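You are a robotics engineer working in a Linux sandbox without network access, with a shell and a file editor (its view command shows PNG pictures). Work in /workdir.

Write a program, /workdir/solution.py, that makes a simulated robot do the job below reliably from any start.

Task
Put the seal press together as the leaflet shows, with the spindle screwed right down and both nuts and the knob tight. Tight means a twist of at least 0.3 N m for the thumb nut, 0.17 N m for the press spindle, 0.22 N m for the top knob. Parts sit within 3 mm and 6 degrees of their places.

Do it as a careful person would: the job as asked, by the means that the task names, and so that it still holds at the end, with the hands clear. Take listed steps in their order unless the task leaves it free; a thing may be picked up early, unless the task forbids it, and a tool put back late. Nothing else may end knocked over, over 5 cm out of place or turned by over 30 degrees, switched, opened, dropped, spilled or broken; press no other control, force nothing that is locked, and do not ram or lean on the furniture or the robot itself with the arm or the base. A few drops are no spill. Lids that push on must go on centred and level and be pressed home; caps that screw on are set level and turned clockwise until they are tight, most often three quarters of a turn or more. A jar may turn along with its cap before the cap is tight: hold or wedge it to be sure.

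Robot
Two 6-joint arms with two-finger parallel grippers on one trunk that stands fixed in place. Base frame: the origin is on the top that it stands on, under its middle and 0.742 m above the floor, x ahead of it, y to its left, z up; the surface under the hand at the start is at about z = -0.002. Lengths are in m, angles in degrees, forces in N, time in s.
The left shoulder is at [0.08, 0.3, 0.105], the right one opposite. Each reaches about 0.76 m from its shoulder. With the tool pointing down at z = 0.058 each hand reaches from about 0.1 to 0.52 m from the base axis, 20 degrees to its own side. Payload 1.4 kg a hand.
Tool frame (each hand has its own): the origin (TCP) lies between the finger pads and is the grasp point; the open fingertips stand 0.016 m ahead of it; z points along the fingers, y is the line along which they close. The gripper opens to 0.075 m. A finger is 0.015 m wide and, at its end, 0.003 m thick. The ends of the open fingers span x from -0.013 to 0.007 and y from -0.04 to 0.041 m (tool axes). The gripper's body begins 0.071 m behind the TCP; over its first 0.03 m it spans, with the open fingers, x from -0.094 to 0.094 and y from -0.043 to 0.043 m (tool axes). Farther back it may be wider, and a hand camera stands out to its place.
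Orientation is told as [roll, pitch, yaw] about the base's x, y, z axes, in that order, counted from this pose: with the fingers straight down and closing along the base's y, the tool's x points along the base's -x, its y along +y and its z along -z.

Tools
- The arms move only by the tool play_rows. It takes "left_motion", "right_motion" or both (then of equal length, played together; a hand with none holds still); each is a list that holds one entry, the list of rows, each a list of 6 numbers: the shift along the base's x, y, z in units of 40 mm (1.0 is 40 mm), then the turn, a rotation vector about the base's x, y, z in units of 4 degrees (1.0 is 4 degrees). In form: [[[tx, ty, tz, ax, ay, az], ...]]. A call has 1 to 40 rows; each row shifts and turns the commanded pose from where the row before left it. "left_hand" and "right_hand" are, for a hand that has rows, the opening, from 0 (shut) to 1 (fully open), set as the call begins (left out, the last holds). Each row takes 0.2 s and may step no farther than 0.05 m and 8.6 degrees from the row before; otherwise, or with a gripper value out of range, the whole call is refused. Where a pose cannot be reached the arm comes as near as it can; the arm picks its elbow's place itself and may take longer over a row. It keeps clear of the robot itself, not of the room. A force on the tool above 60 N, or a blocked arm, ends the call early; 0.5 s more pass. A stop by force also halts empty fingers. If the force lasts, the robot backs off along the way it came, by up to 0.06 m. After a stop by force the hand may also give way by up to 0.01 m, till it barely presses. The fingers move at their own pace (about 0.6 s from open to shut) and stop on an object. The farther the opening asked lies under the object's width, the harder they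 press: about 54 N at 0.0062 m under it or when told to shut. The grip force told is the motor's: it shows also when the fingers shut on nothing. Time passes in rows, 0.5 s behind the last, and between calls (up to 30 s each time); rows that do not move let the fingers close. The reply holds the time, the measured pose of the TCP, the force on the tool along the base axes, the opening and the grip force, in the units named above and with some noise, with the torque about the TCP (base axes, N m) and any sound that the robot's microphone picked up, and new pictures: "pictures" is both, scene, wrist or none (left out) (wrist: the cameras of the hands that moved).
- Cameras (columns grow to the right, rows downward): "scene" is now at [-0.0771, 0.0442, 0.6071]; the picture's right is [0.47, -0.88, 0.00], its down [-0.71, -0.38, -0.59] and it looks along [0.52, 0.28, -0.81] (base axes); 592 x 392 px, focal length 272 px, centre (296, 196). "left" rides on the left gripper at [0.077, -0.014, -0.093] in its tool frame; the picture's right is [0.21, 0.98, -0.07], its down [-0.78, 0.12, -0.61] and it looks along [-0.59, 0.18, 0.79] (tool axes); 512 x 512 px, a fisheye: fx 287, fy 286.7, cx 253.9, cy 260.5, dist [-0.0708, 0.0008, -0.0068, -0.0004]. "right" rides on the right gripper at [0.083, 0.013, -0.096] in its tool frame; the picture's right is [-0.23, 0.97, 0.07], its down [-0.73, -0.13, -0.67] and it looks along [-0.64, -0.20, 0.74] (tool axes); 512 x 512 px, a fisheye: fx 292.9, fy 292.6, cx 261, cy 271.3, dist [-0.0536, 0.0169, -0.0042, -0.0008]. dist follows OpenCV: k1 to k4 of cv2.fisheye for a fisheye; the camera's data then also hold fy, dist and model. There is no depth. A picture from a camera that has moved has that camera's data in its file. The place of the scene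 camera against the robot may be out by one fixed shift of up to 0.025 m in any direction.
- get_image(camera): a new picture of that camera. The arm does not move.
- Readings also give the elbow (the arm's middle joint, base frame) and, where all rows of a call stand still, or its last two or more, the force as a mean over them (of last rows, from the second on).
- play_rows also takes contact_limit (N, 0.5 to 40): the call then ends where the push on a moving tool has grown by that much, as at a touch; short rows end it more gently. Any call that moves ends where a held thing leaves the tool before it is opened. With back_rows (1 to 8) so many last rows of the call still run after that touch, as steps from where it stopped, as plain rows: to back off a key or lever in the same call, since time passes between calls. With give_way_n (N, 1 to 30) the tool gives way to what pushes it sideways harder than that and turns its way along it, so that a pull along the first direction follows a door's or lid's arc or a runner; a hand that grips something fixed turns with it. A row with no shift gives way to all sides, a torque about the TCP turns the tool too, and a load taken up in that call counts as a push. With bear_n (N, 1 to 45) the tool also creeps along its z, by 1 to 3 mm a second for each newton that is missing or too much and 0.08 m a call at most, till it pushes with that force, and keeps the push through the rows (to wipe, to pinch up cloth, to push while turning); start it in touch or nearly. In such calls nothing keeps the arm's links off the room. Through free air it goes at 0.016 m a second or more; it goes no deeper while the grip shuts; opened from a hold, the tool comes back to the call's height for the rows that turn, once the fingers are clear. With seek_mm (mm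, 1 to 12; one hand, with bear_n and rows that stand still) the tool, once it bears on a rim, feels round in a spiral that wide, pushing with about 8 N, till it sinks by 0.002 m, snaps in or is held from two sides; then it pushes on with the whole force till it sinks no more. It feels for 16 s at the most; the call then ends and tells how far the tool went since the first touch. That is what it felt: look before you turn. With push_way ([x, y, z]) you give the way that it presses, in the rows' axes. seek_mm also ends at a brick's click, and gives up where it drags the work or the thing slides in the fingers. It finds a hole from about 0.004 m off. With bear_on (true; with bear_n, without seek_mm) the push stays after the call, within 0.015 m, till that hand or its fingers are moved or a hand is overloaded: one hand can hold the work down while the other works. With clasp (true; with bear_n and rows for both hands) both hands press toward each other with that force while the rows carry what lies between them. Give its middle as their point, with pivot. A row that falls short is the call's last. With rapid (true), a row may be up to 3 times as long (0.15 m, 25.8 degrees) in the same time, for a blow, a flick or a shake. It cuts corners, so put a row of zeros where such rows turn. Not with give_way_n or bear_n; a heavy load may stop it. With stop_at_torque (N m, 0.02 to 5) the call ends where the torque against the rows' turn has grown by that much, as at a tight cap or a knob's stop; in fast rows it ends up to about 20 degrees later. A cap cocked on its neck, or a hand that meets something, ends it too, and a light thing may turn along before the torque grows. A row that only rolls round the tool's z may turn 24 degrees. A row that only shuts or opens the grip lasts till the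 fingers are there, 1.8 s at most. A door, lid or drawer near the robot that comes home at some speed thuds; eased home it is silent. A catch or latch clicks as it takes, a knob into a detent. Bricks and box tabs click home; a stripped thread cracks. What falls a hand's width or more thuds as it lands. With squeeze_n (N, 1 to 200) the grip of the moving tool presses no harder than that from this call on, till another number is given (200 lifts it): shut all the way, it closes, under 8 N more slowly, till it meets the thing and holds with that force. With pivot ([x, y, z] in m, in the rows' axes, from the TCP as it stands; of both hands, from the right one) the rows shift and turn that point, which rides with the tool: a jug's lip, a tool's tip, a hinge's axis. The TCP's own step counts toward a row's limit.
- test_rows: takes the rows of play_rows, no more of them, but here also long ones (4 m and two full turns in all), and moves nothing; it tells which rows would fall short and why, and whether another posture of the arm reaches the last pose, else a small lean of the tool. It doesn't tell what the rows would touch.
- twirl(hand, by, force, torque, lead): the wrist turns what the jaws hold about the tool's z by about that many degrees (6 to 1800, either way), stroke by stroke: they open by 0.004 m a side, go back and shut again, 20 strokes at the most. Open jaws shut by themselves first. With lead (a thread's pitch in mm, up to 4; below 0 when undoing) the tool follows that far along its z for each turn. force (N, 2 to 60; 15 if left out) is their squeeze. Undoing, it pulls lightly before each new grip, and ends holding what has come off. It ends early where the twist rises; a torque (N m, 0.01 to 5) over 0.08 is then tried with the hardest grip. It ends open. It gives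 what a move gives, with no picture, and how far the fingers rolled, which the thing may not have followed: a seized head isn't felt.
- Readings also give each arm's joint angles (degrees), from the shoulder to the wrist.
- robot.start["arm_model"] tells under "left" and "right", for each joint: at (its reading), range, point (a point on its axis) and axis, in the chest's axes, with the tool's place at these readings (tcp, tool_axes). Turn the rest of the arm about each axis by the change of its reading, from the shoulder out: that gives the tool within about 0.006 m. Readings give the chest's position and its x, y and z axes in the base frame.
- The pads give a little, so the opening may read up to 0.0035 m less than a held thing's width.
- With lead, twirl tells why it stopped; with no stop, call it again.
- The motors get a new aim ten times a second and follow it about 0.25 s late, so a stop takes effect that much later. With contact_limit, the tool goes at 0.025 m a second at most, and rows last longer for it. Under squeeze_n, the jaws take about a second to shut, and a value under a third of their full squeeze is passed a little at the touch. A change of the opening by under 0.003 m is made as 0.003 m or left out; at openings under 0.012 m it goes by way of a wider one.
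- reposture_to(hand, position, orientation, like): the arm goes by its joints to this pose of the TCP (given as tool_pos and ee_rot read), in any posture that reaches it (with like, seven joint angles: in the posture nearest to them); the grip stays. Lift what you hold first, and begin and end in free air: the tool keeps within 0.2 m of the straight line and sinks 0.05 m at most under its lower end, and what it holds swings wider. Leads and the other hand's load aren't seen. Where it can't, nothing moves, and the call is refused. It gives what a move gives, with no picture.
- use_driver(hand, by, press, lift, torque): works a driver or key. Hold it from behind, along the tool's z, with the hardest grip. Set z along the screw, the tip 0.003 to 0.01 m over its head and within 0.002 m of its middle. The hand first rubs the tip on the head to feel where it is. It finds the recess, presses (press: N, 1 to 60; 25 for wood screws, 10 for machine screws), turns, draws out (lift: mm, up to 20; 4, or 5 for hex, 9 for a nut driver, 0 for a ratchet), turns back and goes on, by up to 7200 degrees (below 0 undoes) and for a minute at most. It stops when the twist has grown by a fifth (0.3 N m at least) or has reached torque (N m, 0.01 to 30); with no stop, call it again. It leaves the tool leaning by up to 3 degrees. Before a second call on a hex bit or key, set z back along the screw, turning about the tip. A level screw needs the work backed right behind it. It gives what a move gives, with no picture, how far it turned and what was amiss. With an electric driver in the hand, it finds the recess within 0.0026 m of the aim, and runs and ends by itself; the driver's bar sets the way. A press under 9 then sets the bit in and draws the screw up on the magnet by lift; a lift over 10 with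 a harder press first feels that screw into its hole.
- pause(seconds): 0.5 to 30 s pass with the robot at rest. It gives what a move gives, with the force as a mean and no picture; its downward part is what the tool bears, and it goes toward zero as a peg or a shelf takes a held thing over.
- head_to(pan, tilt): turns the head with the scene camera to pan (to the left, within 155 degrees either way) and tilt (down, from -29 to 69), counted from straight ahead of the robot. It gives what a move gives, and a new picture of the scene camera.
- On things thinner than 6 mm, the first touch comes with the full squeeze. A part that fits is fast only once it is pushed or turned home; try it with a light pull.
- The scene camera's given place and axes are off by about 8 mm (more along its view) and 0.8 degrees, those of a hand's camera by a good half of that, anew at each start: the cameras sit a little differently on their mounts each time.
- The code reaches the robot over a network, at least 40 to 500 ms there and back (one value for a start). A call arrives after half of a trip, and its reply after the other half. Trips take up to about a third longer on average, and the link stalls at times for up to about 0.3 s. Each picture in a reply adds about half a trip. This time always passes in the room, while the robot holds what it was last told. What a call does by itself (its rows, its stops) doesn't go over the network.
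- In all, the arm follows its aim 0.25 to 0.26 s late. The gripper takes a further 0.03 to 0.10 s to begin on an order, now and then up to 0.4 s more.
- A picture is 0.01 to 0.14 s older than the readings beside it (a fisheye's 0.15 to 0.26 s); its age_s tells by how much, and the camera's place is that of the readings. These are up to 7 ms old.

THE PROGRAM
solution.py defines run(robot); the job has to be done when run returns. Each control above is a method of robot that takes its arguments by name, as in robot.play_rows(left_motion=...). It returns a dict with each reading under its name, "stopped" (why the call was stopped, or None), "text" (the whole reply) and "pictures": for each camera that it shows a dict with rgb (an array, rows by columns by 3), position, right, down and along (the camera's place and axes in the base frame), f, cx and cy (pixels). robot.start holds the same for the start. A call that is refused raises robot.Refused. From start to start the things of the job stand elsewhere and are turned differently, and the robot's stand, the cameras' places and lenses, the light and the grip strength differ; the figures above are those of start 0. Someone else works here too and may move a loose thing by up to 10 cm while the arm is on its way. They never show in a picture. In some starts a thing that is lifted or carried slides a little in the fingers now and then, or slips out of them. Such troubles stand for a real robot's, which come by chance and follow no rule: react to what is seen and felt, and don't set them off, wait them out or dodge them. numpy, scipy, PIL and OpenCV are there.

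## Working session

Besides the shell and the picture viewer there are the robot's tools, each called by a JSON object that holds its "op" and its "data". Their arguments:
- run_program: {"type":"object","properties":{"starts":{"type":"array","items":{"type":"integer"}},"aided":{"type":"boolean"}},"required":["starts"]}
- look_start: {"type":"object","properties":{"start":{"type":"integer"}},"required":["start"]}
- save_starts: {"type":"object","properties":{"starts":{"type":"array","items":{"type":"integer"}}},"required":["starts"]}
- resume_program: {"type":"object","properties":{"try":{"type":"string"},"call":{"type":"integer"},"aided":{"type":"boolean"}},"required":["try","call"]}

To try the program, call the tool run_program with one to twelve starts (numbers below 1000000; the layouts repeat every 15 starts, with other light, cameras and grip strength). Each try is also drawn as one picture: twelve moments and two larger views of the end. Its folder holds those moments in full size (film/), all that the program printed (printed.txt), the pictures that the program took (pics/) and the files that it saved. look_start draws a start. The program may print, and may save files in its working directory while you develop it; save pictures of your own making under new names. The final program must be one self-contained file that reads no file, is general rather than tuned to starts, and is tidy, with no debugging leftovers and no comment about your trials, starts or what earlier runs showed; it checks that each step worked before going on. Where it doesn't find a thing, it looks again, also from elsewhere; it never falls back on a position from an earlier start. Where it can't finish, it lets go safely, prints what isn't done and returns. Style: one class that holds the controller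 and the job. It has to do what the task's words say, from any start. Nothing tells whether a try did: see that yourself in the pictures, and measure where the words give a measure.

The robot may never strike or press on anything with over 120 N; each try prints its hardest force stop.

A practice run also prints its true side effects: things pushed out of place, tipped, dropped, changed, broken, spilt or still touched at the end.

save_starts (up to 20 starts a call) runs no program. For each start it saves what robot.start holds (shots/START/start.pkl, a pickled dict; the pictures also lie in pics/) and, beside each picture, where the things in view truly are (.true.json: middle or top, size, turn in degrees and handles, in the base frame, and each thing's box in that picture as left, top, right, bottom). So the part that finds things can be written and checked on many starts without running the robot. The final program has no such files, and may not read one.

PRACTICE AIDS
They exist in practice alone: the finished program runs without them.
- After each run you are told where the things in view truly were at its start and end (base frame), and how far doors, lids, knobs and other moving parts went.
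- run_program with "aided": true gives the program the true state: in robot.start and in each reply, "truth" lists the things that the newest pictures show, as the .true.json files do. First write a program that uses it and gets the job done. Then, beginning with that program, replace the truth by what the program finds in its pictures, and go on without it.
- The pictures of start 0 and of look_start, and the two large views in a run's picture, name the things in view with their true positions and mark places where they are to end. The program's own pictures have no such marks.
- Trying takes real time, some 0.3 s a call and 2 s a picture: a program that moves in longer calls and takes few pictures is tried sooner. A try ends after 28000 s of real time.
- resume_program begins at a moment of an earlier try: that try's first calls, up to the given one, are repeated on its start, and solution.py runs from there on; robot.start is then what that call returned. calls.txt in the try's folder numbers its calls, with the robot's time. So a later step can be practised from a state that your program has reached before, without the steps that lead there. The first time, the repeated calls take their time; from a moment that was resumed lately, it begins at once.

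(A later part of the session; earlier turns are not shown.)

```bash
cd /workdir && cat src/50_core.py
```

```text
# ---------------------------------------------------------------- the controller and the job

class SealPress:
    """Trouble that a step can't get over is raised as RuntimeError."""

    def __init__(self, robot):
        self.robot, self.reply = robot, robot.start
        self.mean, self.doubt = np.zeros(0), np.zeros((0, 0))
        self.size_slot, self.table_slot = self.unknown([0.05], 1), self.unknown([0.006], -0.003)
        self.head = Record(shift=self.unknown([0.014] * 3), mount=self.unknown([0.008, 0.008, 0.012] + [0.8 * DEG] * 3))
        self.arms = [self.new_arm(hand) for hand in HANDS]
        self.kit, self.stand_in = [self.new_thing(kind) for kind in KIT], self.new_thing(None)
        self.base, self.worker = self.kit[0], None
        self.done, self.snags, self.backdrop, self.furniture = set(), [], [], list(NECK)
        for arm in self.arms:
            x, y = arm.foot[:2] / MM
            self.furniture += [box("robot", 76, 204, -20, 22, x, y, 20), lathe("robot", [(48, 0), (48, 70)], x, y, 12),
                               lathe("robot", [(62, 70), (62, 145)], x, y, 12)]

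    # ------------------------------------------------------------ the estimate (an iterated Kalman filter)

    def unknown(self, spread, value=0):
        slot = slice(len(self.mean), len(self.mean) + len(spread))
        self.mean, self.doubt = np.pad(self.mean, (0, len(spread))), np.pad(self.doubt, (0, len(spread)))
        self.forget(slot, spread)
        self.mean[slot] = value
        return slot

    def forget(self, slot, spread, kept=0.0):
        self.mean[slot] *= kept
        self.doubt[slot] *= kept
        self.doubt[:, slot] *= kept
        self.doubt[slot, slot] += (1 - kept ** 2) * np.diag(np.square(spread))

    def linearise(self, function):
        values = function(self.mean + np.eye(len(self.mean) + 1, len(self.mean), -1) * 1e-6)
        return values[0], (values[1:] - values[0]).T / 1e-6

    def learn(self, miss, noise, gate=np.inf):
        """Takes in that miss(state) is zero within the noise, unless that is too unlikely."""
        before = self.mean
        for _ in range(3):
            value, slopes = self.linearise(miss)
            value = value + slopes @ (before - self.mean)
            expected = slopes @ self.doubt @ slopes.T + noise
            gain = np.linalg.solve(expected, slopes @ self.doubt).T
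            self.mean = before - gain @ value
        if value @ np.linalg.solve(expected, value) > gate:
            self.mean = before
            return False
        rest = np.eye(len(before)) - gain @ slopes
        self.doubt = rest @ self.doubt @ rest.T + gain @ noise @ gain.T
        return True

    @property
    def size(self):
        return self.mean[self.size_slot][0]

    @property
    def mm(self):
        """One millimetre of the shapes, at the size of this kit."""
        return self.size * MM

    @property
    def table_height(self):
        return self.mean[self.table_slot][0]

    @property
    def things(self):
        """All that has been seen. A thing that isn't found any more counts as lying where it last was."""
        return [thing for thing in self.kit if thing.rest is not None]

    def the(self, kind):
        return self.kit[KIT.index(kind)]

    def new_thing(self, kind):
        """rest: its pose on its support, once it has been seen. trail: the places where it has lain."""
        return Record(kind=kind, slot=self.unknown(np.zeros(6)), rest=None, trail=[],
                      found=False, fitted=False, fallen=False, upended=False)

    def new_arm(self, hand):
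        """aim: the posture last commanded. side: the way in which each joint last moved. seized: the pose of the
        held part in the tool's axes when the fingers shut."""
        told = told_tool(self.reply, hand)
        foot = np.array(self.reply["chest position"]) + [*self.reply["arm_model"][hand]["point"][0][:2], 0]
        joints = solve_joints(shift(*-foot) @ told)
        arm = Record(hand=hand, foot=foot, joints=joints, aim=joints, side=np.zeros(6), held=None, width=FULL_OPENING,
                     lens=inverse(told) @ told_camera(self.reply["pictures"][hand]), lessons=0, seized=None,
                     parking=PARKING * [np.sign(foot[1]), 1, 1, 1, 1, 1],
                     offset=self.unknown(np.array([0.7, 1, 1, 5, 1.5, 1.5]) * DEG), shift=self.unknown([0.03] * 3),
                     give=self.unknown(np.array([0, 0.08, 0.15, 0.5, 1, 0]) * DEG,
                                       np.array([0, 0.07, 0.2, 0.7, 1.5, 0]) * DEG),
                     play=self.unknown([0.07 * DEG] * 6), drift=self.unknown([0.12 * DEG] * 6),
                     mount=self.unknown([0.004] * 3 + [0.45 * DEG] * 3))
        home = skeleton(HOME)[-1][:3, 3] + foot
        self.learn(lambda state: self.tool(arm, HOME, state)[..., :3, 3] - home, np.eye(3) * 0.005 ** 2)
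        return arm

    def joint_errors(self, arm, joints, state):
        return (state[..., arm.offset] + state[..., arm.drift] + state[..., arm.give] * weight_torques(joints)
                - state[..., arm.play] * arm.side)

    def links(self, arm, joints, state):
        foot = pose(position=arm.foot + state[..., arm.shift])
        return [foot @ frame for frame in skeleton(joints + self.joint_errors(arm, joints, state))]

    def tool(self, arm, joints=None, state=None):
        """Where the tool truly is when the joints read so."""
        return self.links(arm, arm.joints if joints is None else joints, self.mean if state is None else state)[-1]

    def posture(self, arm, tool):
        """What the joints have to read for the tool truly to be there."""
        joints = solve_joints(shift(*-arm.foot - self.mean[arm.shift]) @ tool)
        return joints - self.joint_errors(arm, joints - self.mean[arm.offset], self.mean)

    def nearest_posture(self, arm, tool):
        """The same within the joints' ranges: the tool leans, if it must, rather than miss its place."""
        leans = np.outer(np.arange(29) ** 2 * 0.04 * DEG, (1, -1)).ravel()
        axis = turn(Z, heading(tool[:3, 3] - arm.foot))[:3, 1]
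        options = self.posture(arm, pose((turn(axis, leans) @ tool)[:, :3, :3], tool[:3, 3]))
        allowed = options.clip(*LIMITS)
        return allowed[(np.abs(allowed - options)[:, 1:4].sum(1) + 0.1 * np.abs(leans)).argmin()]

    def camera(self, picture, state=None):
        state, arm = self.mean if state is None else state, picture["arm"]
        if arm is None:
            return pose(position=state[..., self.head.shift]) @ nudge(told_camera(picture), state[..., self.head.mount])
        return nudge(self.tool(arm, picture["joints"], state) @ arm.lens, state[..., arm.mount])

    def support(self, thing, state):
        """The frame that a thing moves with: a hand's, the base's or the table's."""
        for arm in self.arms:
            if arm.held is thing:
                return self.tool(arm, state=state)
        return self.place(self.base, state) if thing.fitted else shift(z=state[..., self.table_slot][..., 0])

    def place(self, thing, state=None):
        state = self.mean if state is None else state
        return self.support(thing, state) @ nudge(thing.rest, state[..., thing.slot])

    def expect(self, thing, place, spread):
        """From now on the thing is thought to be there, give or take spread (mm and degrees, in its support's axes)."""
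        thing.rest = inverse(self.support(thing, self.mean)) @ place
        self.forget(thing.slot, np.zeros(6))
        back, pivot = thing.rest[:3, :3].T, Z * MIDDLES[thing.kind]
        steps = np.block([[back, np.cross(pivot, back.T).T], [0 * back, back]]) * spread * ([MM] * 3 + [DEG] * 3)
        self.doubt[thing.slot, thing.slot] = steps @ steps.T

    def middle(self, thing):
        return carry(self.place(thing), Z * MIDDLES[thing.kind] * self.size)

    def solids(self, things):
        return [part for thing in things for part in moved(SHAPES[thing.kind], self.place(thing), self.size)]

    def leaflet_and_wall(self):
        return self.backdrop and moved(self.backdrop, self.place(self.base))

    # ------------------------------------------------------------ looking

    def fingers(self, arm):
        return [part for side, shape in FINGERS.items() for part in moved(shape, shift(y=side * arm.width / 2))]

    def limbs(self, arm, joints):
        frames = self.links(arm, joints, self.mean)
        return [part for link, shape in LIMBS.items() for part in moved(shape, frames[link])]

    def develop(self, shot, arm=None):
        """A picture, brightened if it is dim, with its linear light and a mask of what the robot doesn't hide."""
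        rgb = cv2.convertScaleAbs(shot["rgb"], alpha=130 / np.clip(np.percentile(shot["rgb"].mean(2), 70), 80, 130))
        light = cv2.GaussianBlur((rgb / np.float32(160)) ** 2.2, (0, 0), 0.7)
        picture = dict(shot, rgb=rgb, arm=arm, light=light, joints=arm and arm.joints)
        picture["lit"] = np.pad(np.ones(np.subtract(light.shape[:2], 6), np.uint8), 3)
        if arm:
            rim = project(picture, (turn(Z, np.arange(90) * 4 * DEG) @ turn(Y, 63 * DEG))[:, :3, 2])
            picture["lit"] &= cv2.fillConvexPoly(0 * picture["lit"], rim.astype(np.int32), 1)
        picture["free"] = picture["lit"].copy()
        for other in self.arms:
            shape = moved(self.fingers(arm) + PALM, self.tool(arm)) if other is arm else self.limbs(other, other.joints)
            blot(picture["free"], picture, shape, inverse(self.camera(picture)))
        return picture

    def look(self, arm):
        self.follow(arm, [arm.aim], pictures="wrist")
        return self.develop(self.reply["pictures"][arm.hand], arm)

    def sight_fingers(self, picture):
        """Learns how the camera sits on the hand."""
        arm = picture["arm"]

        def view(state):
            return inverse(nudge(arm.lens, state[..., arm.mount]))
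        fit = self.match(picture, self.fingers(arm), view, picture["lit"])
        if fit and fit.score > 0.55:
            self.learn(lambda state: gap(fit.frame, view(state)), self.fit_noise(fit, 0.004) * 3, 40)

    def match(self, picture, shape, view, free, around=()):
        """The best fit of a shape near where view(state) expects it in the camera's axes."""
        frame = prior = view(self.mean)
        slopes = self.linearise(lambda state: gap(prior, view(state)))[1]
        doubt = slopes @ self.doubt @ slopes.T + np.diag(np.square([0.3 * MM] * 3 + [0.15 * DEG] * 3))
        marks, random = outline(shape, inverse(prior)[:3, 3], around), np.random.default_rng(0)
        edges = find_edges(picture, marks, prior, 2, free)
        if edges is None:
            return None
        blur = np.sqrt(np.percentile(((edges.slopes @ doubt) * edges.slopes).sum(1), 80))
        shares, reaches = ((2, 0.4, 0.1), (8, 5, 3)) if blur > 4 else ((2,), (4, 3))
        for share in shares:
            count = int(np.clip(share * blur ** 2 / 2, 3 * len(shares), 60))
            steps = random.multivariate_normal(np.zeros(6), share * doubt, count)
            steps[0] = 0
            fits = [fit_outline(picture, marks, nudge(frame, step), prior, 4 * doubt, reaches, free) for step in steps]
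            if not any(fits):
                return None
            frame = max(filter(None, fits), key=lambda fit: fit.support.sum() * fit.score).frame
            marks = outline(shape, inverse(frame)[:3, 3], around)
        return fit_outline(picture, marks, frame, prior, 9 * doubt, (3, 2, 2), free)

    @staticmethod
    def fit_noise(fit, size_error):
        sight = inverse(fit.frame)[:3, 3] * size_error
        noise = 2 * np.linalg.inv(fit.knowledge + np.eye(6)) + np.diag(np.square([0.1 * MM] * 3 + [0.05 * DEG] * 3))
        noise[:3, :3] += np.outer(sight, sight)
        return noise

    def view_of(self, thing, picture):
        """For a state, the pose in the camera's axes that a thing of size 1 would need to look like this one."""
        return lambda state: rescaled(inverse(self.camera(picture, state)) @ self.place(thing, state),
                                      1 / state[..., self.size_slot])

    def take_in(self, thing, picture, fit):
        view, noise = self.view_of(thing, picture), self.fit_noise(fit, 0.008 if thing.kind in ROUND else 0.002)
        return self.learn(lambda state: gap(fit.frame, view(state)), noise, 40)

    def trace(self, thing, picture):
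        """The fit of a thing's outline near where it is expected, or None if it is hidden."""
        others = self.solids(other for other in self.kit if other.found and other is not thing)
        others += self.leaflet_and_wall()
        around = moved(others, rescaled(inverse(self.place(thing)), 1 / self.size), 1 / self.size)
        fit = self.match(picture, SHAPES[thing.kind], self.view_of(thing, picture), picture["free"], around)
        return fit if fit and fit.shown > 0.3 and fit.length.sum() > (40 if picture["arm"] else 20) else None

    def sight(self, thing, picture, least=None):
        """Looks for a thing where it is expected and learns from it. Tells whether it is there; None if hidden."""
        fit = self.trace(thing, picture)
        return fit and bool(fit.score > (least or 0.8 * CLEAR[thing.kind])) and self.take_in(thing, picture, fit)

    def sight_parts(self, picture, reach=0.3):
        """Sights what lies near the camera. A loose thing that isn't at its place no longer counts as found."""
        eye, held = self.camera(picture)[:3, 3], picture["arm"] and picture["arm"].held
        for thing in self.kit[1:]:
            if thing.found and thing is not held and norm(self.middle(thing) - eye) < reach:
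                thing.found = self.sight(thing, picture) is not False or thing.fitted

    def sight_all(self, picture, reach=0.3):
        if norm(self.middle(self.base) - self.camera(picture)[:3, 3]) < reach + 0.15:
            self.sight(self.base, picture)
        self.sight_parts(picture, reach)

    # ------------------------------------------------------------ moving

    def call(self, name, **arguments):
        try:
            self.reply = getattr(self.robot, name)(**arguments)
        except self.robot.Refused as refusal:
            raise RuntimeError(f"the robot refused a call ({refusal})") from refusal
        for arm in self.arms:
            joints = solve_joints(shift(*-arm.foot) @ told_tool(self.reply, arm.hand)) - PLAY * arm.side
            if norm(joints - arm.joints) > 0.1 * DEG:
                self.forget(arm.drift, [0.12 * DEG] * 6, 0.85 * np.exp(-norm(joints - arm.joints)))
            arm.joints, arm.width = joints, self.reply[arm.hand + "_grip_width"]

    def follow(self, arm, path, opening=None, **options):
        """Plays one row for each posture. A joint that turns back is sent across its dead band at once."""
        aims = [arm.aim + DEAD_BAND * arm.side]
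        for joints in path:
            arm.side = np.clip(arm.side + (joints - arm.aim) / (0.04 * DEG), -1, 1)
            arm.aim = joints
            aims.append(joints + DEAD_BAND * arm.side)
        tools = skeleton(np.array(aims))[-1]
        turns = Rotation.from_matrix((tools[1:] @ inverse(tools[:-1]))[:, :3, :3]).as_rotvec()
        rows = []
        for row in np.c_[np.diff(tools[:, :3, 3], axis=0) / 0.04, turns / (4 * DEG)]:
            count = int(max(norm(row[:3]) / 1.24, norm(row[3:]) / 2.14) / (3 if options.get("rapid") else 1)) + 1
            rows += [(row / count).tolist()] * count
        if opening is not None:
            options[arm.hand + "_hand"] = float(np.clip(opening / FULL_OPENING, 0, 1))
        for first in range(0, len(rows), 40):
            self.call("play_rows", **{arm.hand + "_motion": [rows[first:first + 40]]}, **options)
            if self.reply["stopped"]:
                arm.aim = arm.joints
                return False
        return True

    def line(self, arm, goal, stride=0.3):
        """Postures along the straight way from the present aim to a pose of the tool."""
        start = self.tool(arm, arm.aim)
        tools = nudge(start, np.linspace(0, 1, 7)[1:, None] * gap(start, goal))
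        return spread_rows([arm.aim, *(self.nearest_posture(arm, tool) for tool in tools)], stride)

    def glide(self, arm, path, opening=None, rows=40):
        """Follows a path that ought to be free, so many rows at a time. If the hand meets something, it backs off."""
        path = np.vstack([arm.aim, path])
        for first in range(1, len(path), rows):
            stop = None if self.follow(arm, path[first:first + rows], opening) else self.reply["stopped"]
            if norm(self.reply[arm.hand + "_force"]) > BLOCKED:
                stop = "met something"
                self.follow(arm, spread_rows([arm.aim, path[max(norm(path - arm.joints).argmin() - 2, 0)]], 0.4))
            if stop:
                raise RuntimeError(f"the {arm.hand} arm {stop}")
        arm.aim = arm.joints

    def close_in(self, arm, goal):
        self.glide(arm, self.line(arm, goal, 0.13), rows=2)

    def move_by(self, arm, way):
        self.glide(arm, self.line(arm, shift(*way) @ self.tool(arm)))

    def grip(self, arm, opening, squeeze=200):
        self.follow(arm, [arm.aim], opening, squeeze_n=squeeze)

    def body(self, arm, path, width):
        """Beads that cover the arm at each posture, and their radii."""
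        frames = self.links(arm, np.asarray(path), self.mean)
        finger_beads = FINGER_BEADS + [0, width / 2, 0, 0]
        lens = nudge(arm.lens, self.mean[arm.mount]) @ shift(z=-0.008)
        hand_beads = np.vstack([HAND_BEADS, finger_beads, finger_beads * [1, -1, 1, 1], [*lens[:3, 3], 0.019]])
        groups = {**ARM_BEADS, 6: hand_beads}
        return (np.concatenate([carry(frames[link], group[:, :3]) for link, group in groups.items()], 1),
                np.concatenate([group[:, 3] for group in groups.values()]))

    def obstacles(self, arm, *spared):
        """The solids that an arm has to keep off while the other is parked; the table is the last."""
        things = (thing for thing in self.things if not any(thing is free for free in (arm.held, *spared)))
        other = self.other(arm)
        return [*self.furniture, *self.leaflet_and_wall(), *self.limbs(other, other.parking), *self.solids(things),
                *moved(TABLE, shift(z=self.table_height))]

    def other(self, arm):
        return self.arms[arm is self.arms[0]]

    def clearance(self, arm, path, obstacles, width=None):
        points, radii = self.body(arm, path, arm.width if width is None else width)
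        if arm.held:
            load = np.vstack([part.points[::9] for part in self.solids([arm.held])])
            load = carry(self.tool(arm, np.asarray(path)) @ inverse(self.tool(arm)), load)
            points, radii = np.concatenate([points, load], 1), np.pad(radii, (0, load.shape[1]))
        return room_between(points, radii, obstacles)

    def travel(self, arm, goal, opening=None):
        """Goes to a posture by the shortest of some ways that keeps well clear of everything."""
        if goal is not arm.parking:
            self.park(self.other(arm))
        start, obstacles, width = arm.aim, self.obstacles(arm), max(arm.width, opening or 0)
        routes = [[start, goal]]
        for height, radius in product((0.24, 0.3, 0.36, 0.42), (0.5, 0.36, 0.27, 0.18)):
            first, second = hoist(start, height, radius), hoist(goal, height, radius)
            routes += [[start, *stops, goal] for stops in ([first], [second], [first, second])
                       if joint_room(np.array(stops)).min() > -DEG]
        best, best_spare = None, -np.inf
        for route in sorted(routes, key=lambda route: norm(np.diff(route, axis=0)[:, :4]).sum()):
            path = np.vstack([start, spread_rows(route, 0.35)])
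            room = self.clearance(arm, path, obstacles, width)
            along = np.arange(len(path)) * 0.002
            wanted = np.minimum(0.025, np.minimum(0.7 * room[0] + along, 0.7 * room[-1] + along[::-1]))
            spare = (room - wanted)[1:].min()
            if spare > best_spare:
                best, best_spare = route, spare
            if spare >= 0:
                break
        if best_spare < -0.02:
            raise RuntimeError("no clear way for the arm")
        stride, rows = (0.25, 2) if best_spare < 0 or min(room[[0, -1]]) < 0.004 else (0.7 if arm.held else 1, 40)
        self.glide(arm, spread_rows(best, stride), opening, rows)
        if np.abs(arm.joints - goal).max() > 4 * DEG:
            self.glide(arm, spread_rows([arm.aim, goal], 0.4))

    def park(self, arm):
        if np.abs(arm.joints - arm.parking).max() > 6 * DEG:
            self.travel(arm, arm.parking)

    def settle(self, arm, goal, way=-Z):
        """Goes to a pose nearby so that every joint ends ready to move on along way, without slack."""
        behind = 0.8 * min(way @ (self.tool(arm) - goal)[:3, 3], 0)
        abreast, joints, onward = (self.nearest_posture(arm, shift(*along * way) @ goal) for along in (behind, 0, 0.01))
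        side = np.where(np.abs(onward - joints) > 0.1 * DEG, np.sign(onward - joints), np.where(arm.side < 0, -1, 1))
        back = joints - side * 1.5 * DEAD_BAND
        corners = [arm.aim, abreast, back] if behind < -0.008 else [arm.aim, back]
        self.glide(arm, np.clip([*spread_rows(corners, 0.2), back, (back + joints) / 2, joints], *LIMITS))
```

```bash
cd /workdir && sed -n 250,472p src/70_job.py
```

```text
        for index in np.argsort(cost)[:np.isfinite(cost).sum()]:
            if self.room_for(arm, thing, places[index]).min() > 0:
                return light[index], firm[index]
        return None

    def turn_over(self, thing, legs):
        arm = self.worker
        self.reach_for(arm, thing, inverse(self.place(thing)) @ legs[0][0])
        aside = shift(*(self.tool(arm) - legs[0][0])[:2, 3])
        for squeeze, tools in zip((14, 40), legs):
            self.grip(arm, 0, squeeze)
            postures = [self.nearest_posture(arm, tool) for tool in aside @ tools]
            self.glide(arm, spread_rows([arm.aim, *postures], 0.3), rows=3)
        self.grip(arm, arm.width + 0.008)
        self.move_by(arm, -0.035 * self.tool(arm)[:3, 2])
        self.lose(thing, self.place(thing))

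    def slides(self, arm, thing, moves):
        """Those of the moves (a shift and a swing) for which there is room on the table, each with its number and its
        course. Those come first that leave the part easiest to take, and not where it has lain before."""
        place, centre, shares, options = self.place(thing), shift(*self.middle(thing)), np.linspace(0, 1, 6), []
        grasps = self.grasps(thing.kind, place)[0]
        grasps = grasps[::5] if len(grasps) > 100 else grasps
        for index, (way, swing) in enumerate(moves):
            course = pose(position=np.outer(shares, way)) @ centre @ turn(Z, shares * swing) @ inverse(centre)
            places = course @ place
            room = self.room_for(arm, thing, places)
            if room.min() > min(room[0], 0.003) - 0.003:
                ease = min(self.rate_grasps(arm, thing, places[-1], grasps).min(), 10)
                reaches = norm((places[-1] @ grasps @ inverse(HAND))[:, :2, 3] - arm.foot[:2])
                strain = 60 * max(reaches.min() - 0.38, 0.3 - reaches.mean(), 0)
                tried = sum(norm(spot - self.middle(thing) - way) < 0.025 for spot in thing.trail)
                options.append((ease + strain + 2 * tried + 20 * norm(way) + 0.9 * abs(swing), index, course))
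        return [option[1:] for option in sorted(options)]

    def compass(self):
        return (self.place(self.base) @ turn(Z, np.arange(12) * 30 * DEG))[:, :3, 0]

    def drag(self, thing):
        """Draws a long part by one of its ends to a better place, and tells whether that could be done."""
        if thing.kind in ROUND:
            return False
        arm, place = self.arm_for(self.middle(thing)), self.place(thing)
        grasps, opening = self.grasps(thing.kind, place)[0], PARTS[thing.kind].width * self.mm + 0.02
        tools = shift(z=0.003) @ np.vstack([place @ shift(end * self.mm) @ grasps for end in ENDS[thing.kind]])
        moves = [(length * way, swing) for way, length, swing in product(self.compass(), (0.04, 0.1), (0, -0.6, 0.6))]
        for index, course in self.slides(arm, thing, [(0 * X, 0), *moves]):
            if index == 0:
                break
            cost = sum(self.rate(arm, motion @ tools, 0.04 * Z, opening, thing) for motion in course[[0, 3, 5]])
            if np.isfinite(cost).any():
                first, *onward = course @ tools[(cost + 8 * tools[:, 2, 2]).argmin()]
                self.travel(arm, self.posture(arm, shift(z=0.04) @ first), opening)
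                self.close_in(arm, first)
                self.grip(arm, 0, 30)
                for tool in onward:
                    self.close_in(arm, tool)
                self.grip(arm, opening)
                self.move_by(arm, 0.04 * Z)
                self.expect(thing, course[-1] @ place, (6, 6, 1, 1, 1, 6))
                return True
        return False

    def shoves(self, arm, thing):
        """Points at which to push a part and how far, the best first."""
        place = self.place(thing)
        level = turn(Z, heading(place[:, 0]))[:3]
        if thing.kind in ROUND:
            pushes = [(0, length * way) for way, length in product(self.compass(), (0.04, 0.1))]
        else:
            pushes = [(end, length * level[:, axis]) for end, axis in ((-1, 1), (1, 1), (0, 1), (0, 0))
                      for length in (-0.06, -0.04, 0.04, 0.06)]
        moves = [(push / (1 + abs(end)), end * push @ level[:, 1] / 0.09) for end, push in pushes]
        for index, _ in self.slides(arm, thing, moves):
            end, push = pushes[index]
            point = self.middle(thing) + 0.045 * end * place[:3, 0]
            yield point + ((carry(place, self.rim(thing)) - point) @ unit(push)).min() * unit(push), push

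    def shove(self, thing):
        """Pushes a part to a better place, with the fingers as a fork, and tells whether that could be done."""
        heights = (0.009, 0.02) if self.middle(thing)[2] > 0.019 else (0.009,)
        veers, tilts, rolls, backs, heights = np.array(list(product(
            np.array([-120, -60, -25, 0, 25, 60, 120]) * DEG, np.array([8, 22, 35, 45, 55]) * DEG,
            np.arange(4) * np.pi / 2, (0.012, 0.02, 0.03, 0.045), heights))).T
        for arm in sorted(self.arms, key=lambda arm: arm is not self.arm_for(self.middle(thing))):
            for point, push in self.shoves(arm, thing):
                tips, leans = point - backs[:, None] * unit(push), heading(point - arm.foot) + veers
                tools = (shift(*tips[:, :2].T, self.table_height + heights) @ turn(Z, leans) @ turn(Y, -tilts)
                         @ turn(Z, heading(push) + rolls - leans) @ DOWN @ shift(z=-0.014))
                pushes = push + backs[:, None] * unit(push)
                cost = self.rate(arm, tools, 0.045 * Z, FORK)
                cost += 3 * tilts + 2 * np.abs(np.sin(rolls)) + 100 * heights + 30 * backs
                for share in (0.35, 0.7, 1):
                    if (good := np.isfinite(cost)).any():
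                        onward = shift(*share * pushes[good].T) @ tools[good]
                        cost[good] += self.rate(arm, onward, 0.045 * Z * (share == 1), FORK, thing)
                if np.isfinite(cost).any():
                    tool, push = tools[cost.argmin()], pushes[cost.argmin()]
                    self.travel(arm, self.posture(arm, shift(z=0.045) @ tool), FORK)
                    self.close_in(arm, tool)
                    self.close_in(arm, shift(*push) @ tool)
                    self.move_by(arm, 0.045 * Z)
                    return True
        return False

    def is_overhung(self, thing, reach=0.1):
        """Whether this is the knob, and it lies under where the fly arm goes."""
        return thing.kind == "knob" and thing.rest is not None and norm(self.spot(thing)[:2, 3]) < reach

    def uncover(self, thing):
        """Takes the fly arm off again if it overhangs a part, and tells whether it did."""
        fly_arm = self.the("fly arm")
        if not (fly_arm.fitted and self.is_overhung(thing, 0.16)):
            return False
        self.done.discard(("fly arm", 0))
        self.seize_again(fly_arm, 0)
        self.move_by(self.worker, 0.015 * Z)
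        self.recover()
        return True

    def make_ready(self, thing, x):
        """Gets a part to lie so that the working hand can take it and fit it, and gives the grasp for that."""
        for _ in range(8):
            self.locate(thing)
            thing.trail.append(self.middle(thing))
            grasp = self.choose_grasp(thing, self.place(thing), x)
            if grasp is not None and not self.is_overhung(thing):
                return grasp
            if legs := self.turning(thing, self.place(thing)):
                self.turn_over(thing, legs)
            elif move := self.staging(thing, x):
                arm, grasp, goal = move
                self.train(arm)
                self.sight_all(self.view(arm, self.middle(thing), 0.09))
                self.take(arm, thing, grasp)
                self.put_down(arm, goal)
                thing.upended = False
            elif not (self.drag(thing) or self.shove(thing) or self.uncover(thing)):
                break
        raise RuntimeError(f"the {thing.kind} can't be taken")

    def prepare(self, thing, x):
        """Does all that needs a free hand before a part is taken, and gives the grasp."""
        if thing.kind == "fly arm" and self.is_overhung(self.the("knob")):
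            self.make_ready(self.the("knob"), 0)
        grasp = self.make_ready(thing, x)
        if thing.kind == "fly arm":
            self.find_square()
        elif thing.kind == "knob" and len(thing.trail) > 1:  # the fly arm lies loose while the hand works near it
            self.fit(self.the("fly arm"), 0)
            grasp = self.make_ready(thing, x)
        return grasp

    # ------------------------------------------------------------ fitting a part

    def hold(self, arm):
        """The pose of the tool in the axes of what it holds."""
        return inverse(self.place(arm.held)) @ self.tool(arm)

    def hand_for(self, arm, spot):
        """The pose of the tool that puts what it holds at a pose given in the base's axes."""
        return self.place(self.base) @ spot @ self.hold(arm)

    def spot(self, thing):
        return inverse(self.place(self.base)) @ self.place(thing)

    def inspect(self, arm):
        picture = self.look(arm)
        self.sight_load(arm, picture)
        self.sight_all(picture, 0.22)

    def hover(self, arm, spot, tolerance, looks):
        """Brings the held part to a pose given in the base's axes."""
        for attempt in range(looks + 2):
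            self.settle(arm, self.hand_for(arm, spot))
            if attempt < looks:
                self.inspect(arm)
            miss = gap(spot, self.spot(arm.held))
            if norm(miss[:2]) + (0 if arm.held.kind in ROUND else 0.03 * abs(miss[5])) < tolerance * (1 + attempt / 4):
                break
        arm.friction = self.reply[arm.hand + "_force"][2]

    def push(self, arm):
        """How hard the hand presses down, beyond what it read in free air."""
        return self.reply[arm.hand + "_force"][2] - arm.friction

    def lower(self, arm, height, stride=0.08):
        """Aims the held part straight at a height over the base's foot, and tells how far it stays above that."""
        aim = self.tool(arm, arm.aim)
        lead = aim[2, 3] - self.tool(arm)[2, 3]
        self.follow(arm, self.line(arm, shift(z=height - self.spot(arm.held)[2, 3] - lead) @ aim, stride))
        self.check_grip(arm)
        return self.spot(arm.held)[2, 3] - height

    def sink(self, arm, goal, step=0.002):
        """Lowers the held part step by step to a height, and tells whether nothing held it up."""
        start = self.spot(arm.held)[2, 3]
        heights = np.linspace(start, goal, max(int((start - goal) / step), 0) + 2)[1:]
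        return all(self.lower(arm, height, 25 * step) < 0.003 and self.push(arm) < 6 for height in heights)

    def stir(self, arm, twist):
        """Moves the held part round in a small circle and to and fro about its axis."""
        phase = np.linspace(0, 2 * np.pi, 10)[1:]
        size = np.r_[np.ones(8), 0] * 0.8 * MM
        centre, circle = shift(*self.middle(arm.held)), shift(size * np.cos(phase), size * np.sin(phase))
        moves = circle @ centre @ turn(Z, twist * np.sin(phase)) @ inverse(centre)
        self.follow(arm, self.posture(arm, moves @ self.tool(arm, arm.aim)))

    def pass_gate(self, arm, seat, gate):
        """Gets the held part past a rim at that height, by light taps round where the cameras show it.
        Gives the seat as it was felt."""
        for attempt, offset in enumerate(SEARCH):
            self.hover(arm, shift(*offset, gate + 0.004 - seat[2, 3]) @ seat, 0.7 * MM, (2, 1, 0, 0)[attempt % 4])
            self.sink(arm, gate - 0.005)
            if self.spot(arm.held)[2, 3] > gate - 0.003:
                self.stir(arm, 8 * DEG if arm.held.kind == "fly arm" else DEG)
                self.sink(arm, gate - 0.005)
            if self.spot(arm.held)[2, 3] < gate - 0.003:
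                return shift(*offset) @ seat
            self.lower(arm, gate + 0.004)
            arm.aim = arm.joints
        raise RuntimeError(f"the {arm.held.kind} does not go on")
```

```bash
cd /workdir && cat src/45_parts.py src/60_find.py; cat tools/ed.py; cat tools/r.sh; cat build.sh
```

```text
# ---------------------------------------------------------------- the parts (in mm, for a kit of size 1)

def part(grip, width, seat, gates, squeeze=200, pitch=0, twist=0):
    """grip: height at which it is held. seat and gates: height of its foot when it is home, and where it may catch on
    the way there. twist: what counts as tight (N m)."""
    return Record(grip=grip, width=width, seat=seat, gates=gates, squeeze=squeeze, pitch=pitch, twist=twist)


PARTS = {
    "die": part(16, 40, 16, (22,)),
    "sleeve": part(25, 25, 22, (109, 84), squeeze=20),
    "plate": part(20, 42, 42, (95, 70)),
    "bridge": part(10, 36, 84, (109,)),
    "nut": part(11, 27.2, 102, (109,), pitch=1.25, twist=0.3),
    "spindle": part(41, 31, 76, (106,), pitch=2, twist=0.17),
    "fly arm": part(8.5, 26, 127, (143, 135)),
    "knob": part(17.5, 29, 136, (143,), pitch=1.25, twist=0.22),
}
STEPS = (("die", 0), ("sleeve", -62), ("sleeve", 62), ("plate", 0), ("bridge", 0), ("nut", -62), ("nut", 62),
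         ("spindle", 0), ("fly arm", 0), ("knob", 0))
MIDDLES = {"base": 0, "block": 17.5 * MM, **{kind: PARTS[kind].grip * MM for kind in PARTS}}
KIT = ("base", "bridge", "fly arm", "plate", "block", "die", "sleeve", "sleeve", "knob", "nut", "nut", "spindle")
FACES = {"spindle": (90, 0), "sleeve": (0, 90), "knob": (0, 68, 90), "nut": (0, 90, 180), "die": (0, 90),
         "plate": (0, 90, 180), "bridge": (0, 90, 180), "fly arm": (0, 80, 180)}  # how far it may lie tipped over
HEIGHTS = {"plate": 34, "bridge": 22.3, "fly arm": 10}  # of the long parts, at their middles
CLEAR = {**dict.fromkeys(KIT, 0.7),  # how much of its outline has to show for a thing to count as found
         "spindle": 0.52, "block": 0.6, "bridge": 0.62, "plate": 0.66}
CAPS = ("nut", "knob")  # they stay on only once their thread has caught
SPINDLE_THREAD = 16  # the spindle rests less than this above its seat before it is screwed in
HOME_WITHIN = 0.0028
ENDS = {"plate": (-66, 66), "bridge": (-66, 66), "fly arm": (-82, 82)}
HOSTS = {"spindle": "bridge", "fly arm": "spindle", "knob": "spindle"}
SEARCH = [0.75 * MM * n ** 0.65 * np.array([np.cos(2.4 * n), np.sin(2.4 * n)]) for n in (0, *range(15))]  # a spiral


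def tipped(kind, face, slope=0):
    """The pose of a thing, from its middle, that has tipped over that far. Long things roll about their length,
    and slope where they lean on something."""
    return turn(Y, slope * DEG) @ turn(Y if kind in ROUND else X, face * DEG) @ shift(z=-MIDDLES[kind])


def is_leaning(kind, place):
    return kind in HEIGHTS and abs(place[2, 0]) > 0.12

    # ------------------------------------------------------------ finding things

    def unexplained(self, picture):
        """The mask of what is neither the robot nor a thing already found, and the mask of the table in that."""
        mask, eye, backdrop = picture["free"].copy(), self.camera(picture), self.leaflet_and_wall()
        blot(mask, picture, self.furniture, inverse(eye), 2)
        table = blot(mask, picture, self.solids(thing for thing in self.kit if thing.found), inverse(eye), 1).copy()
        rows, columns = np.nonzero(table)
        ways = sight_lines(picture, np.c_[columns, rows]) @ eye[:3, :3].T
        points = eye[:3, 3] - ways * eye[2, 3] / np.minimum(ways[:, 2:], -1e-3)
        table[rows, columns] = self.within(points, 0.85) & (room_between(points[:, None], 0, backdrop[1:]) > 0)
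        return mask, blot(table, picture, backdrop[:1], inverse(eye), 2)

    def within(self, points, reach):
        return (np.min([norm(points[:, :2] - arm.foot[:2]) for arm in self.arms], 0) < reach) & (points[:, 0] > -0.12)

    def resting(self, kind, face, points, spins, slope=0):
        """Poses of a thing that lies on that face with its middle over these points."""
        rest = rescaled(tipped(kind, face, slope), self.size)
        height = self.table_height - min(part.corners[:, 2].min() for part in moved(SHAPES[kind], rest, self.size))
        height += 5.5 * self.mm * (kind == "spindle" and face == 0)
        if kind != "base":
            spots = carry(inverse(self.place(self.base)), points)
            on_base = (np.abs(spots[:, :2]) < np.array([110, 45]) * self.mm).all(1)
            height = height + 14.7 * self.mm * on_base
        return shift(points[:, 0], points[:, 1], height) @ turn(Z, spins) @ rest

    def guesses(self, kind, face, slope, picture, maps, points):
        """The few places among these points where the colours look most like that thing, each with its probes."""
        if not len(points):
            return
        lean, on_side = tipped(kind, face, slope), bool(face % 180 or slope)
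        core, probes = ({paint: carry(inverse(lean), tops)
                         for paint, tops in top_points(moved(SHAPES[kind], lean), *extent).items()}
                        for extent in ((0.04 if kind == "base" else 0.021, 10), (0.2, 48)))

        def score(marks, spots, spin):
            frames = inverse(self.camera(picture)) @ self.resting(kind, face, spots, spin, slope)
            return paint_shares(picture, maps, marks, rescaled(frames, 1 / self.size)).prod(0) ** (1 / len(marks))
        likely = points[np.argsort(-score(core, points, 0))[:1000]]
        spins = [0] if kind in ROUND and not on_side else np.arange(0, 180 * (1 + on_side), 7.5) * DEG
        scores = np.array([score(probes, likely, spin) for spin in spins])
        for _ in range(4):
            spin, index = np.unravel_index(scores.argmax(), scores.shape)
            for flip in (0, np.pi)[:(scores[spin, index] > 0.3) * (1 + on_side)]:
                yield self.resting(kind, face, likely[[index]], spins[spin] + flip, slope)[0], probes
            scores[:, norm(likely - likely[index]) < 0.025] = 0

    def judge(self, kind, picture, maps, free, place, probes):
        """How strongly the picture shows such a thing near that place (0 if it doesn't), with the place and the fit."""
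        self.stand_in.kind = kind
        askew = 6 if is_leaning(kind, place) else 1.5
        self.expect(self.stand_in, place, (5, 5, 1.5 + askew, askew, askew, 12 if kind in ROUND else 6))
        view, own = self.view_of(self.stand_in, picture), np.zeros(len(self.mean), bool)
        own[self.stand_in.slot] = own[self.size_slot] = True
        fit = self.match(picture, SHAPES[kind], lambda state: view(np.where(own, state, self.mean)), free)
        if fit is None or fit.shown < 0.6 or fit.length.sum() < 20:
            return 0, place, fit
        fit.colours = paint_shares(picture, maps, probes, fit.frame[None])[1:, 0]
        spare = fit.score - CLEAR[kind] - (abs(place[2, 2]) < 0.9 and kind != "spindle") * 9 / fit.length.sum()
        merit = (spare + 0.25) * fit.shown * fit.length.sum() * norm(fit.frame[:3, 3]) * np.sqrt(fit.colours.mean())
        return merit * (spare > 0 and fit.colours.min() > 0.22), place, fit

    def discover(self, picture, things):
        """Looks for these things in a picture: anywhere, or round where they last were."""
        (free, table), eye = self.unexplained(picture), self.camera(picture)
        if table.sum() < 2000:
            return
        maps = paint_maps(picture, table, 0.08 * picture["f"] / eye[2, 3])
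        grid = np.array(list(product(np.arange(-0.1, 0.85, 0.004), np.arange(-0.9, 0.9, 0.004), [0.01])))
        near = norm(grid - eye[:3, 3]) < max(2.2 * eye[2, 3] - 0.12, 0.33)
        grid = grid[near & self.within(grid, 0.75 if self.base.found else 0.47)]
        hints = cv2.dilate(np.max([maps[paint] for paint in PAINTS if paint != "polish"], 0) * table, np.ones((5, 5)))
        pixels = project(picture, carry(inverse(eye), grid)).round().astype(int)
        columns, rows = pixels.clip(0, np.subtract(free.shape[::-1], 1)).T
        hints = hints[rows, columns]
        points = grid[np.argsort(-hints)[:min(np.count_nonzero(hints > 0.25), 20000)]]
        for thing in things:
            merit, place, fit = 0, None, None
            faces = FACES[thing.kind] if thing.fallen or thing.kind in ROUND else (0,)
            for slope, face in product((0, 30) if thing.fallen and thing.kind in HEIGHTS else (0,), faces):
                mask, spots = table, points if thing.rest is None else points[norm(points - self.middle(thing)) < 0.15]
                if (thing.kind, face) == ("spindle", 0):  # it stands only in its block
                    blocks = [self.middle(block) for block in self.things if block.kind == "block"]
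                    mask, spots = picture["free"], np.array(blocks)
                elif slope:  # it leans on the press
                    mask, spots = picture["free"], grid[norm(grid - self.middle(self.base)) < 0.16]
                shown = {paint: np.where(free if paint == "hole" else mask, maps[paint], 0.25) for paint in maps}
                for guess in self.guesses(thing.kind, face or 180 * thing.upended, slope, picture, shown, spots):
                    trial = self.judge(thing.kind, picture, shown, free | mask, *guess)
                    if trial[0] > merit:
                        merit, place, fit = trial
            if merit:
                self.welcome(thing, place, picture, fit)
                table &= blot(free, picture, self.solids([thing]), inverse(self.camera(picture)), 1)

    def welcome(self, thing, place, picture, fit):
        """Takes a thing as found, and gives up smaller ones that were only a piece of it."""
        for askew in [0] if thing is self.base else [1.5, 12][int(is_leaning(thing.kind, place)):1 + thing.fallen]:
            if not thing.found:
                self.expect(thing, place, (60, 60, askew, askew, askew, 20))
                thing.found = self.take_in(thing, picture, fit)
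        for other in self.things:
            if (KIT.index(other.kind) > KIT.index(thing.kind) and not other.fitted
                    and room_between(self.middle(other)[None, None], 0, self.solids([thing]))[0] < 0.003):
                other.found, other.rest = False, None

    def review(self, picture):
        self.sight_all(picture, 0.3 if picture["arm"] else 2)
        if not all(thing.found for thing in self.kit):
            self.discover(picture, [thing for thing in self.kit if not thing.found])

    # ------------------------------------------------------------ viewpoints

    def overview(self, pan):
        for arm in self.arms:
            self.park(arm)
        self.call("head_to", pan=pan, tilt=53)
        return self.develop(self.reply["pictures"]["scene"])

    def view(self, arm, point, height, roll=0, tilt=0):
        """A picture of a point from about that height above it, with the hand turned about so."""
        bearing = heading(point - arm.foot)
        rolls, tilts, backs, ups = np.array(list(product(np.arange(-100, 101, 25) * DEG, np.arange(0, 46, 15) * DEG,
                                                         (-0.1, -0.04, 0, 0.05, 0.1, 0.2), (0, 0.04)))).T
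        frames = shift(*point) @ shift(z=height + ups) @ turn(Z, bearing) @ shift(-backs)
        tools = frames @ turn(Y, -tilts) @ turn(Z, rolls) @ DOWN
        postures = self.posture(arm, tools)
        sights = unit(carry(inverse(tools), [point])[:, 0] - arm.lens[:3, 3])
        cost = (np.abs(rolls - roll) + np.abs(tilts - tilt) + 4 * np.abs(backs) + 5 * ups
                + 8 * np.maximum(norm(sights - unit(np.array([-0.3, 0, 1]))) - 0.2, 0))
        cost[joint_room(postures) < 2 * DEG] = np.inf
        order = np.argsort(cost)[:min(100, np.isfinite(cost).sum())]
        margin = 0.02 if arm.lessons > 2 else 0.035
        if len(order):
            order = order[self.clearance(arm, postures[order], self.obstacles(arm), FULL_OPENING) > margin]
        if not len(order):
            raise RuntimeError("there is no place to look from")
        self.travel(arm, postures[order[0]], None if arm.held else FULL_OPENING)
        return self.look(arm)

    def arm_for(self, point):
        """The working arm, unless the point is much nearer to the other and far from it."""
        return min(self.arms, key=lambda arm: max(norm((point - arm.foot)[:2]), 0.64 * (arm is not self.worker)))

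    def train(self, arm):
        """Learns an arm's errors from five good views of the base."""
        for roll, tilt in zip((0, -75, -50, 25, 75, 25, -25, 50, -50, 0), (0, 0, 30, 30, 0, 0, 15, 15, 0, 30)):
            if arm.lessons < 5:
                picture = self.view(arm, self.middle(self.base), 0.16, roll * DEG, tilt * DEG)
                self.sight_fingers(picture)
                if self.sight(self.base, picture):
                    self.sight_parts(picture)
                    arm.lessons += 1
        if arm.lessons < 3:
            raise RuntimeError(f"the {arm.hand} hand's camera does not show the base")

    def lookouts(self, hint):
        """Pictures from more and more places, beginning round a point."""
        spots = [carry(shift(*arm.foot[:2]) @ turn(Z, bearing * DEG), X * radius)
                 for arm, radius, bearing in product(self.arms, (0.2, 0.52), (-45, 0, 45))]
        for count, point in enumerate([hint, *sorted(spots, key=lambda spot: norm(spot - hint))]):
            if count % 4 == 1:
                yield self.overview((0, 20, -20)[count // 4])
            with suppress(RuntimeError):
                yield self.view(self.arm_for(point), point, 0.16, (0, 50, -50)[count % 3] * DEG)

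    def survey(self):
        """Finds the base, the leaflet and the loose things, and gets to know the arm that is nearer to the base."""
        for pan in (0, 25, -25, 0):
            picture = self.overview(pan)
            self.discover(picture, [self.base])
            if self.base.found:
                break
            self.base.rest = None
        else:
            raise RuntimeError("the base of the press is not to be seen")
        self.place_leaflet(picture)
        self.discover(picture, self.kit[1:])
        self.worker = min(self.arms, key=lambda arm: norm(arm.foot - self.middle(self.base)))
        self.train(self.worker)
        self.place_leaflet(picture)
        pictures = self.lookouts(self.tool(self.worker, self.worker.parking)[:3, 3] * [1, 1, 0])
        while len(self.things) < len(self.kit) and (picture := next(pictures, None)):
            self.review(picture)

    def place_leaflet(self, picture):
        """Finds the leaflet, and takes the room behind it as walled off."""
        base = self.place(self.base)
        facing = turn(Z, np.pi * (base[:2, 1] @ (base - self.camera(picture))[:2, 3] < 0))
        front, width = find_leaflet(picture, inverse(self.camera(picture)) @ base @ facing)
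        corners = [(x, y, z) for x in (-500, 500) for y, z in ((0, 0), (0, 15), (360, 632), (460, 0))]
        wall = box("wall", 4000, 2000, -100, 1500, 0, 1000 + (front[1, 3] + 0.45 * width) / MM, 500)
        self.backdrop = moved([solid("paper", corners, 40)], facing @ front, width) + moved([wall], facing)

    def locate(self, thing):
        """Finds a loose part, and looks at it from close by till two pictures in a row agree on how it lies."""
        pictures = self.lookouts(self.middle(self.base if thing.rest is None else thing) * [1, 1, 0])
        for attempt in range(24):
            if thing.found or attempt == 0 and thing.rest is not None:
                place, known, thing.found = self.place(thing), thing.found, False
                arm = self.arm_for(self.middle(thing))
                self.train(arm)
                picture = self.view(arm, self.middle(thing), 0.09, (0, 50, -50)[attempt % 3] * DEG)
                self.review(picture)
                if not thing.found and thing.rest is not None:
                    thing.found = bool(self.sight(thing, picture, CLEAR[thing.kind]))
                if known and thing.found and (norm((self.place(thing) - place)[:3, 2:].T) < (0.4, 0.04)).all():
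                    return
            if not thing.found and (picture := next(pictures, None)):
                for other in self.kit:
                    if attempt and (other is thing or (thing.kind, other.kind) == ("spindle", "block")):
                        other.found, other.rest = False, None
                self.review(picture)
        raise RuntimeError(f"the {thing.kind} is not to be found")
def sub(f,*pairs):
    p=f'/workdir/src/{f}' if '/' not in f else f'/workdir/{f}';s=open(p).read()
    for a,b in zip(pairs[::2],pairs[1::2]):
        assert s.count(a)==1,(f,s.count(a),a[:70]);s=s.replace(a,b)
    open(p,'w').write(s)
def meth(f,name,new):
    import re
    p=f'/workdir/src/{f}';s=open(p).read()
    m=re.search(r'^( *)def %s\(.*?(?=\n\n(?:\1(?:def |@|# ---)|\n))'%name,s+'\n\n\n',re.S|re.M);assert m,name
    open(p,'w').write(s[:m.start()]+new.strip('\n')+(s[m.end():] or '\n'))
#!/bin/bash
# r.sh run from to exclude width
awk -v a=$2 -v b=$3 '{n=substr($1,2)+0; if (n>=a && n<=b) print}' ../runs/$1/dev.txt | grep -Ev "${4:-zzzz}" | tr -s ' ' | cut -c1-${5:-190}
#!/bin/bash
# build.sh [final]
cd /workdir
cat src/*.py > tmp/final.py
cat tmp/final.py tools/dev.py > tools/sol.py
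if [ "$1" = final ]; then cp tmp/final.py solution.py; else cp tools/sol.py solution.py; fi
cd tools && python3 -c "import sol"
```

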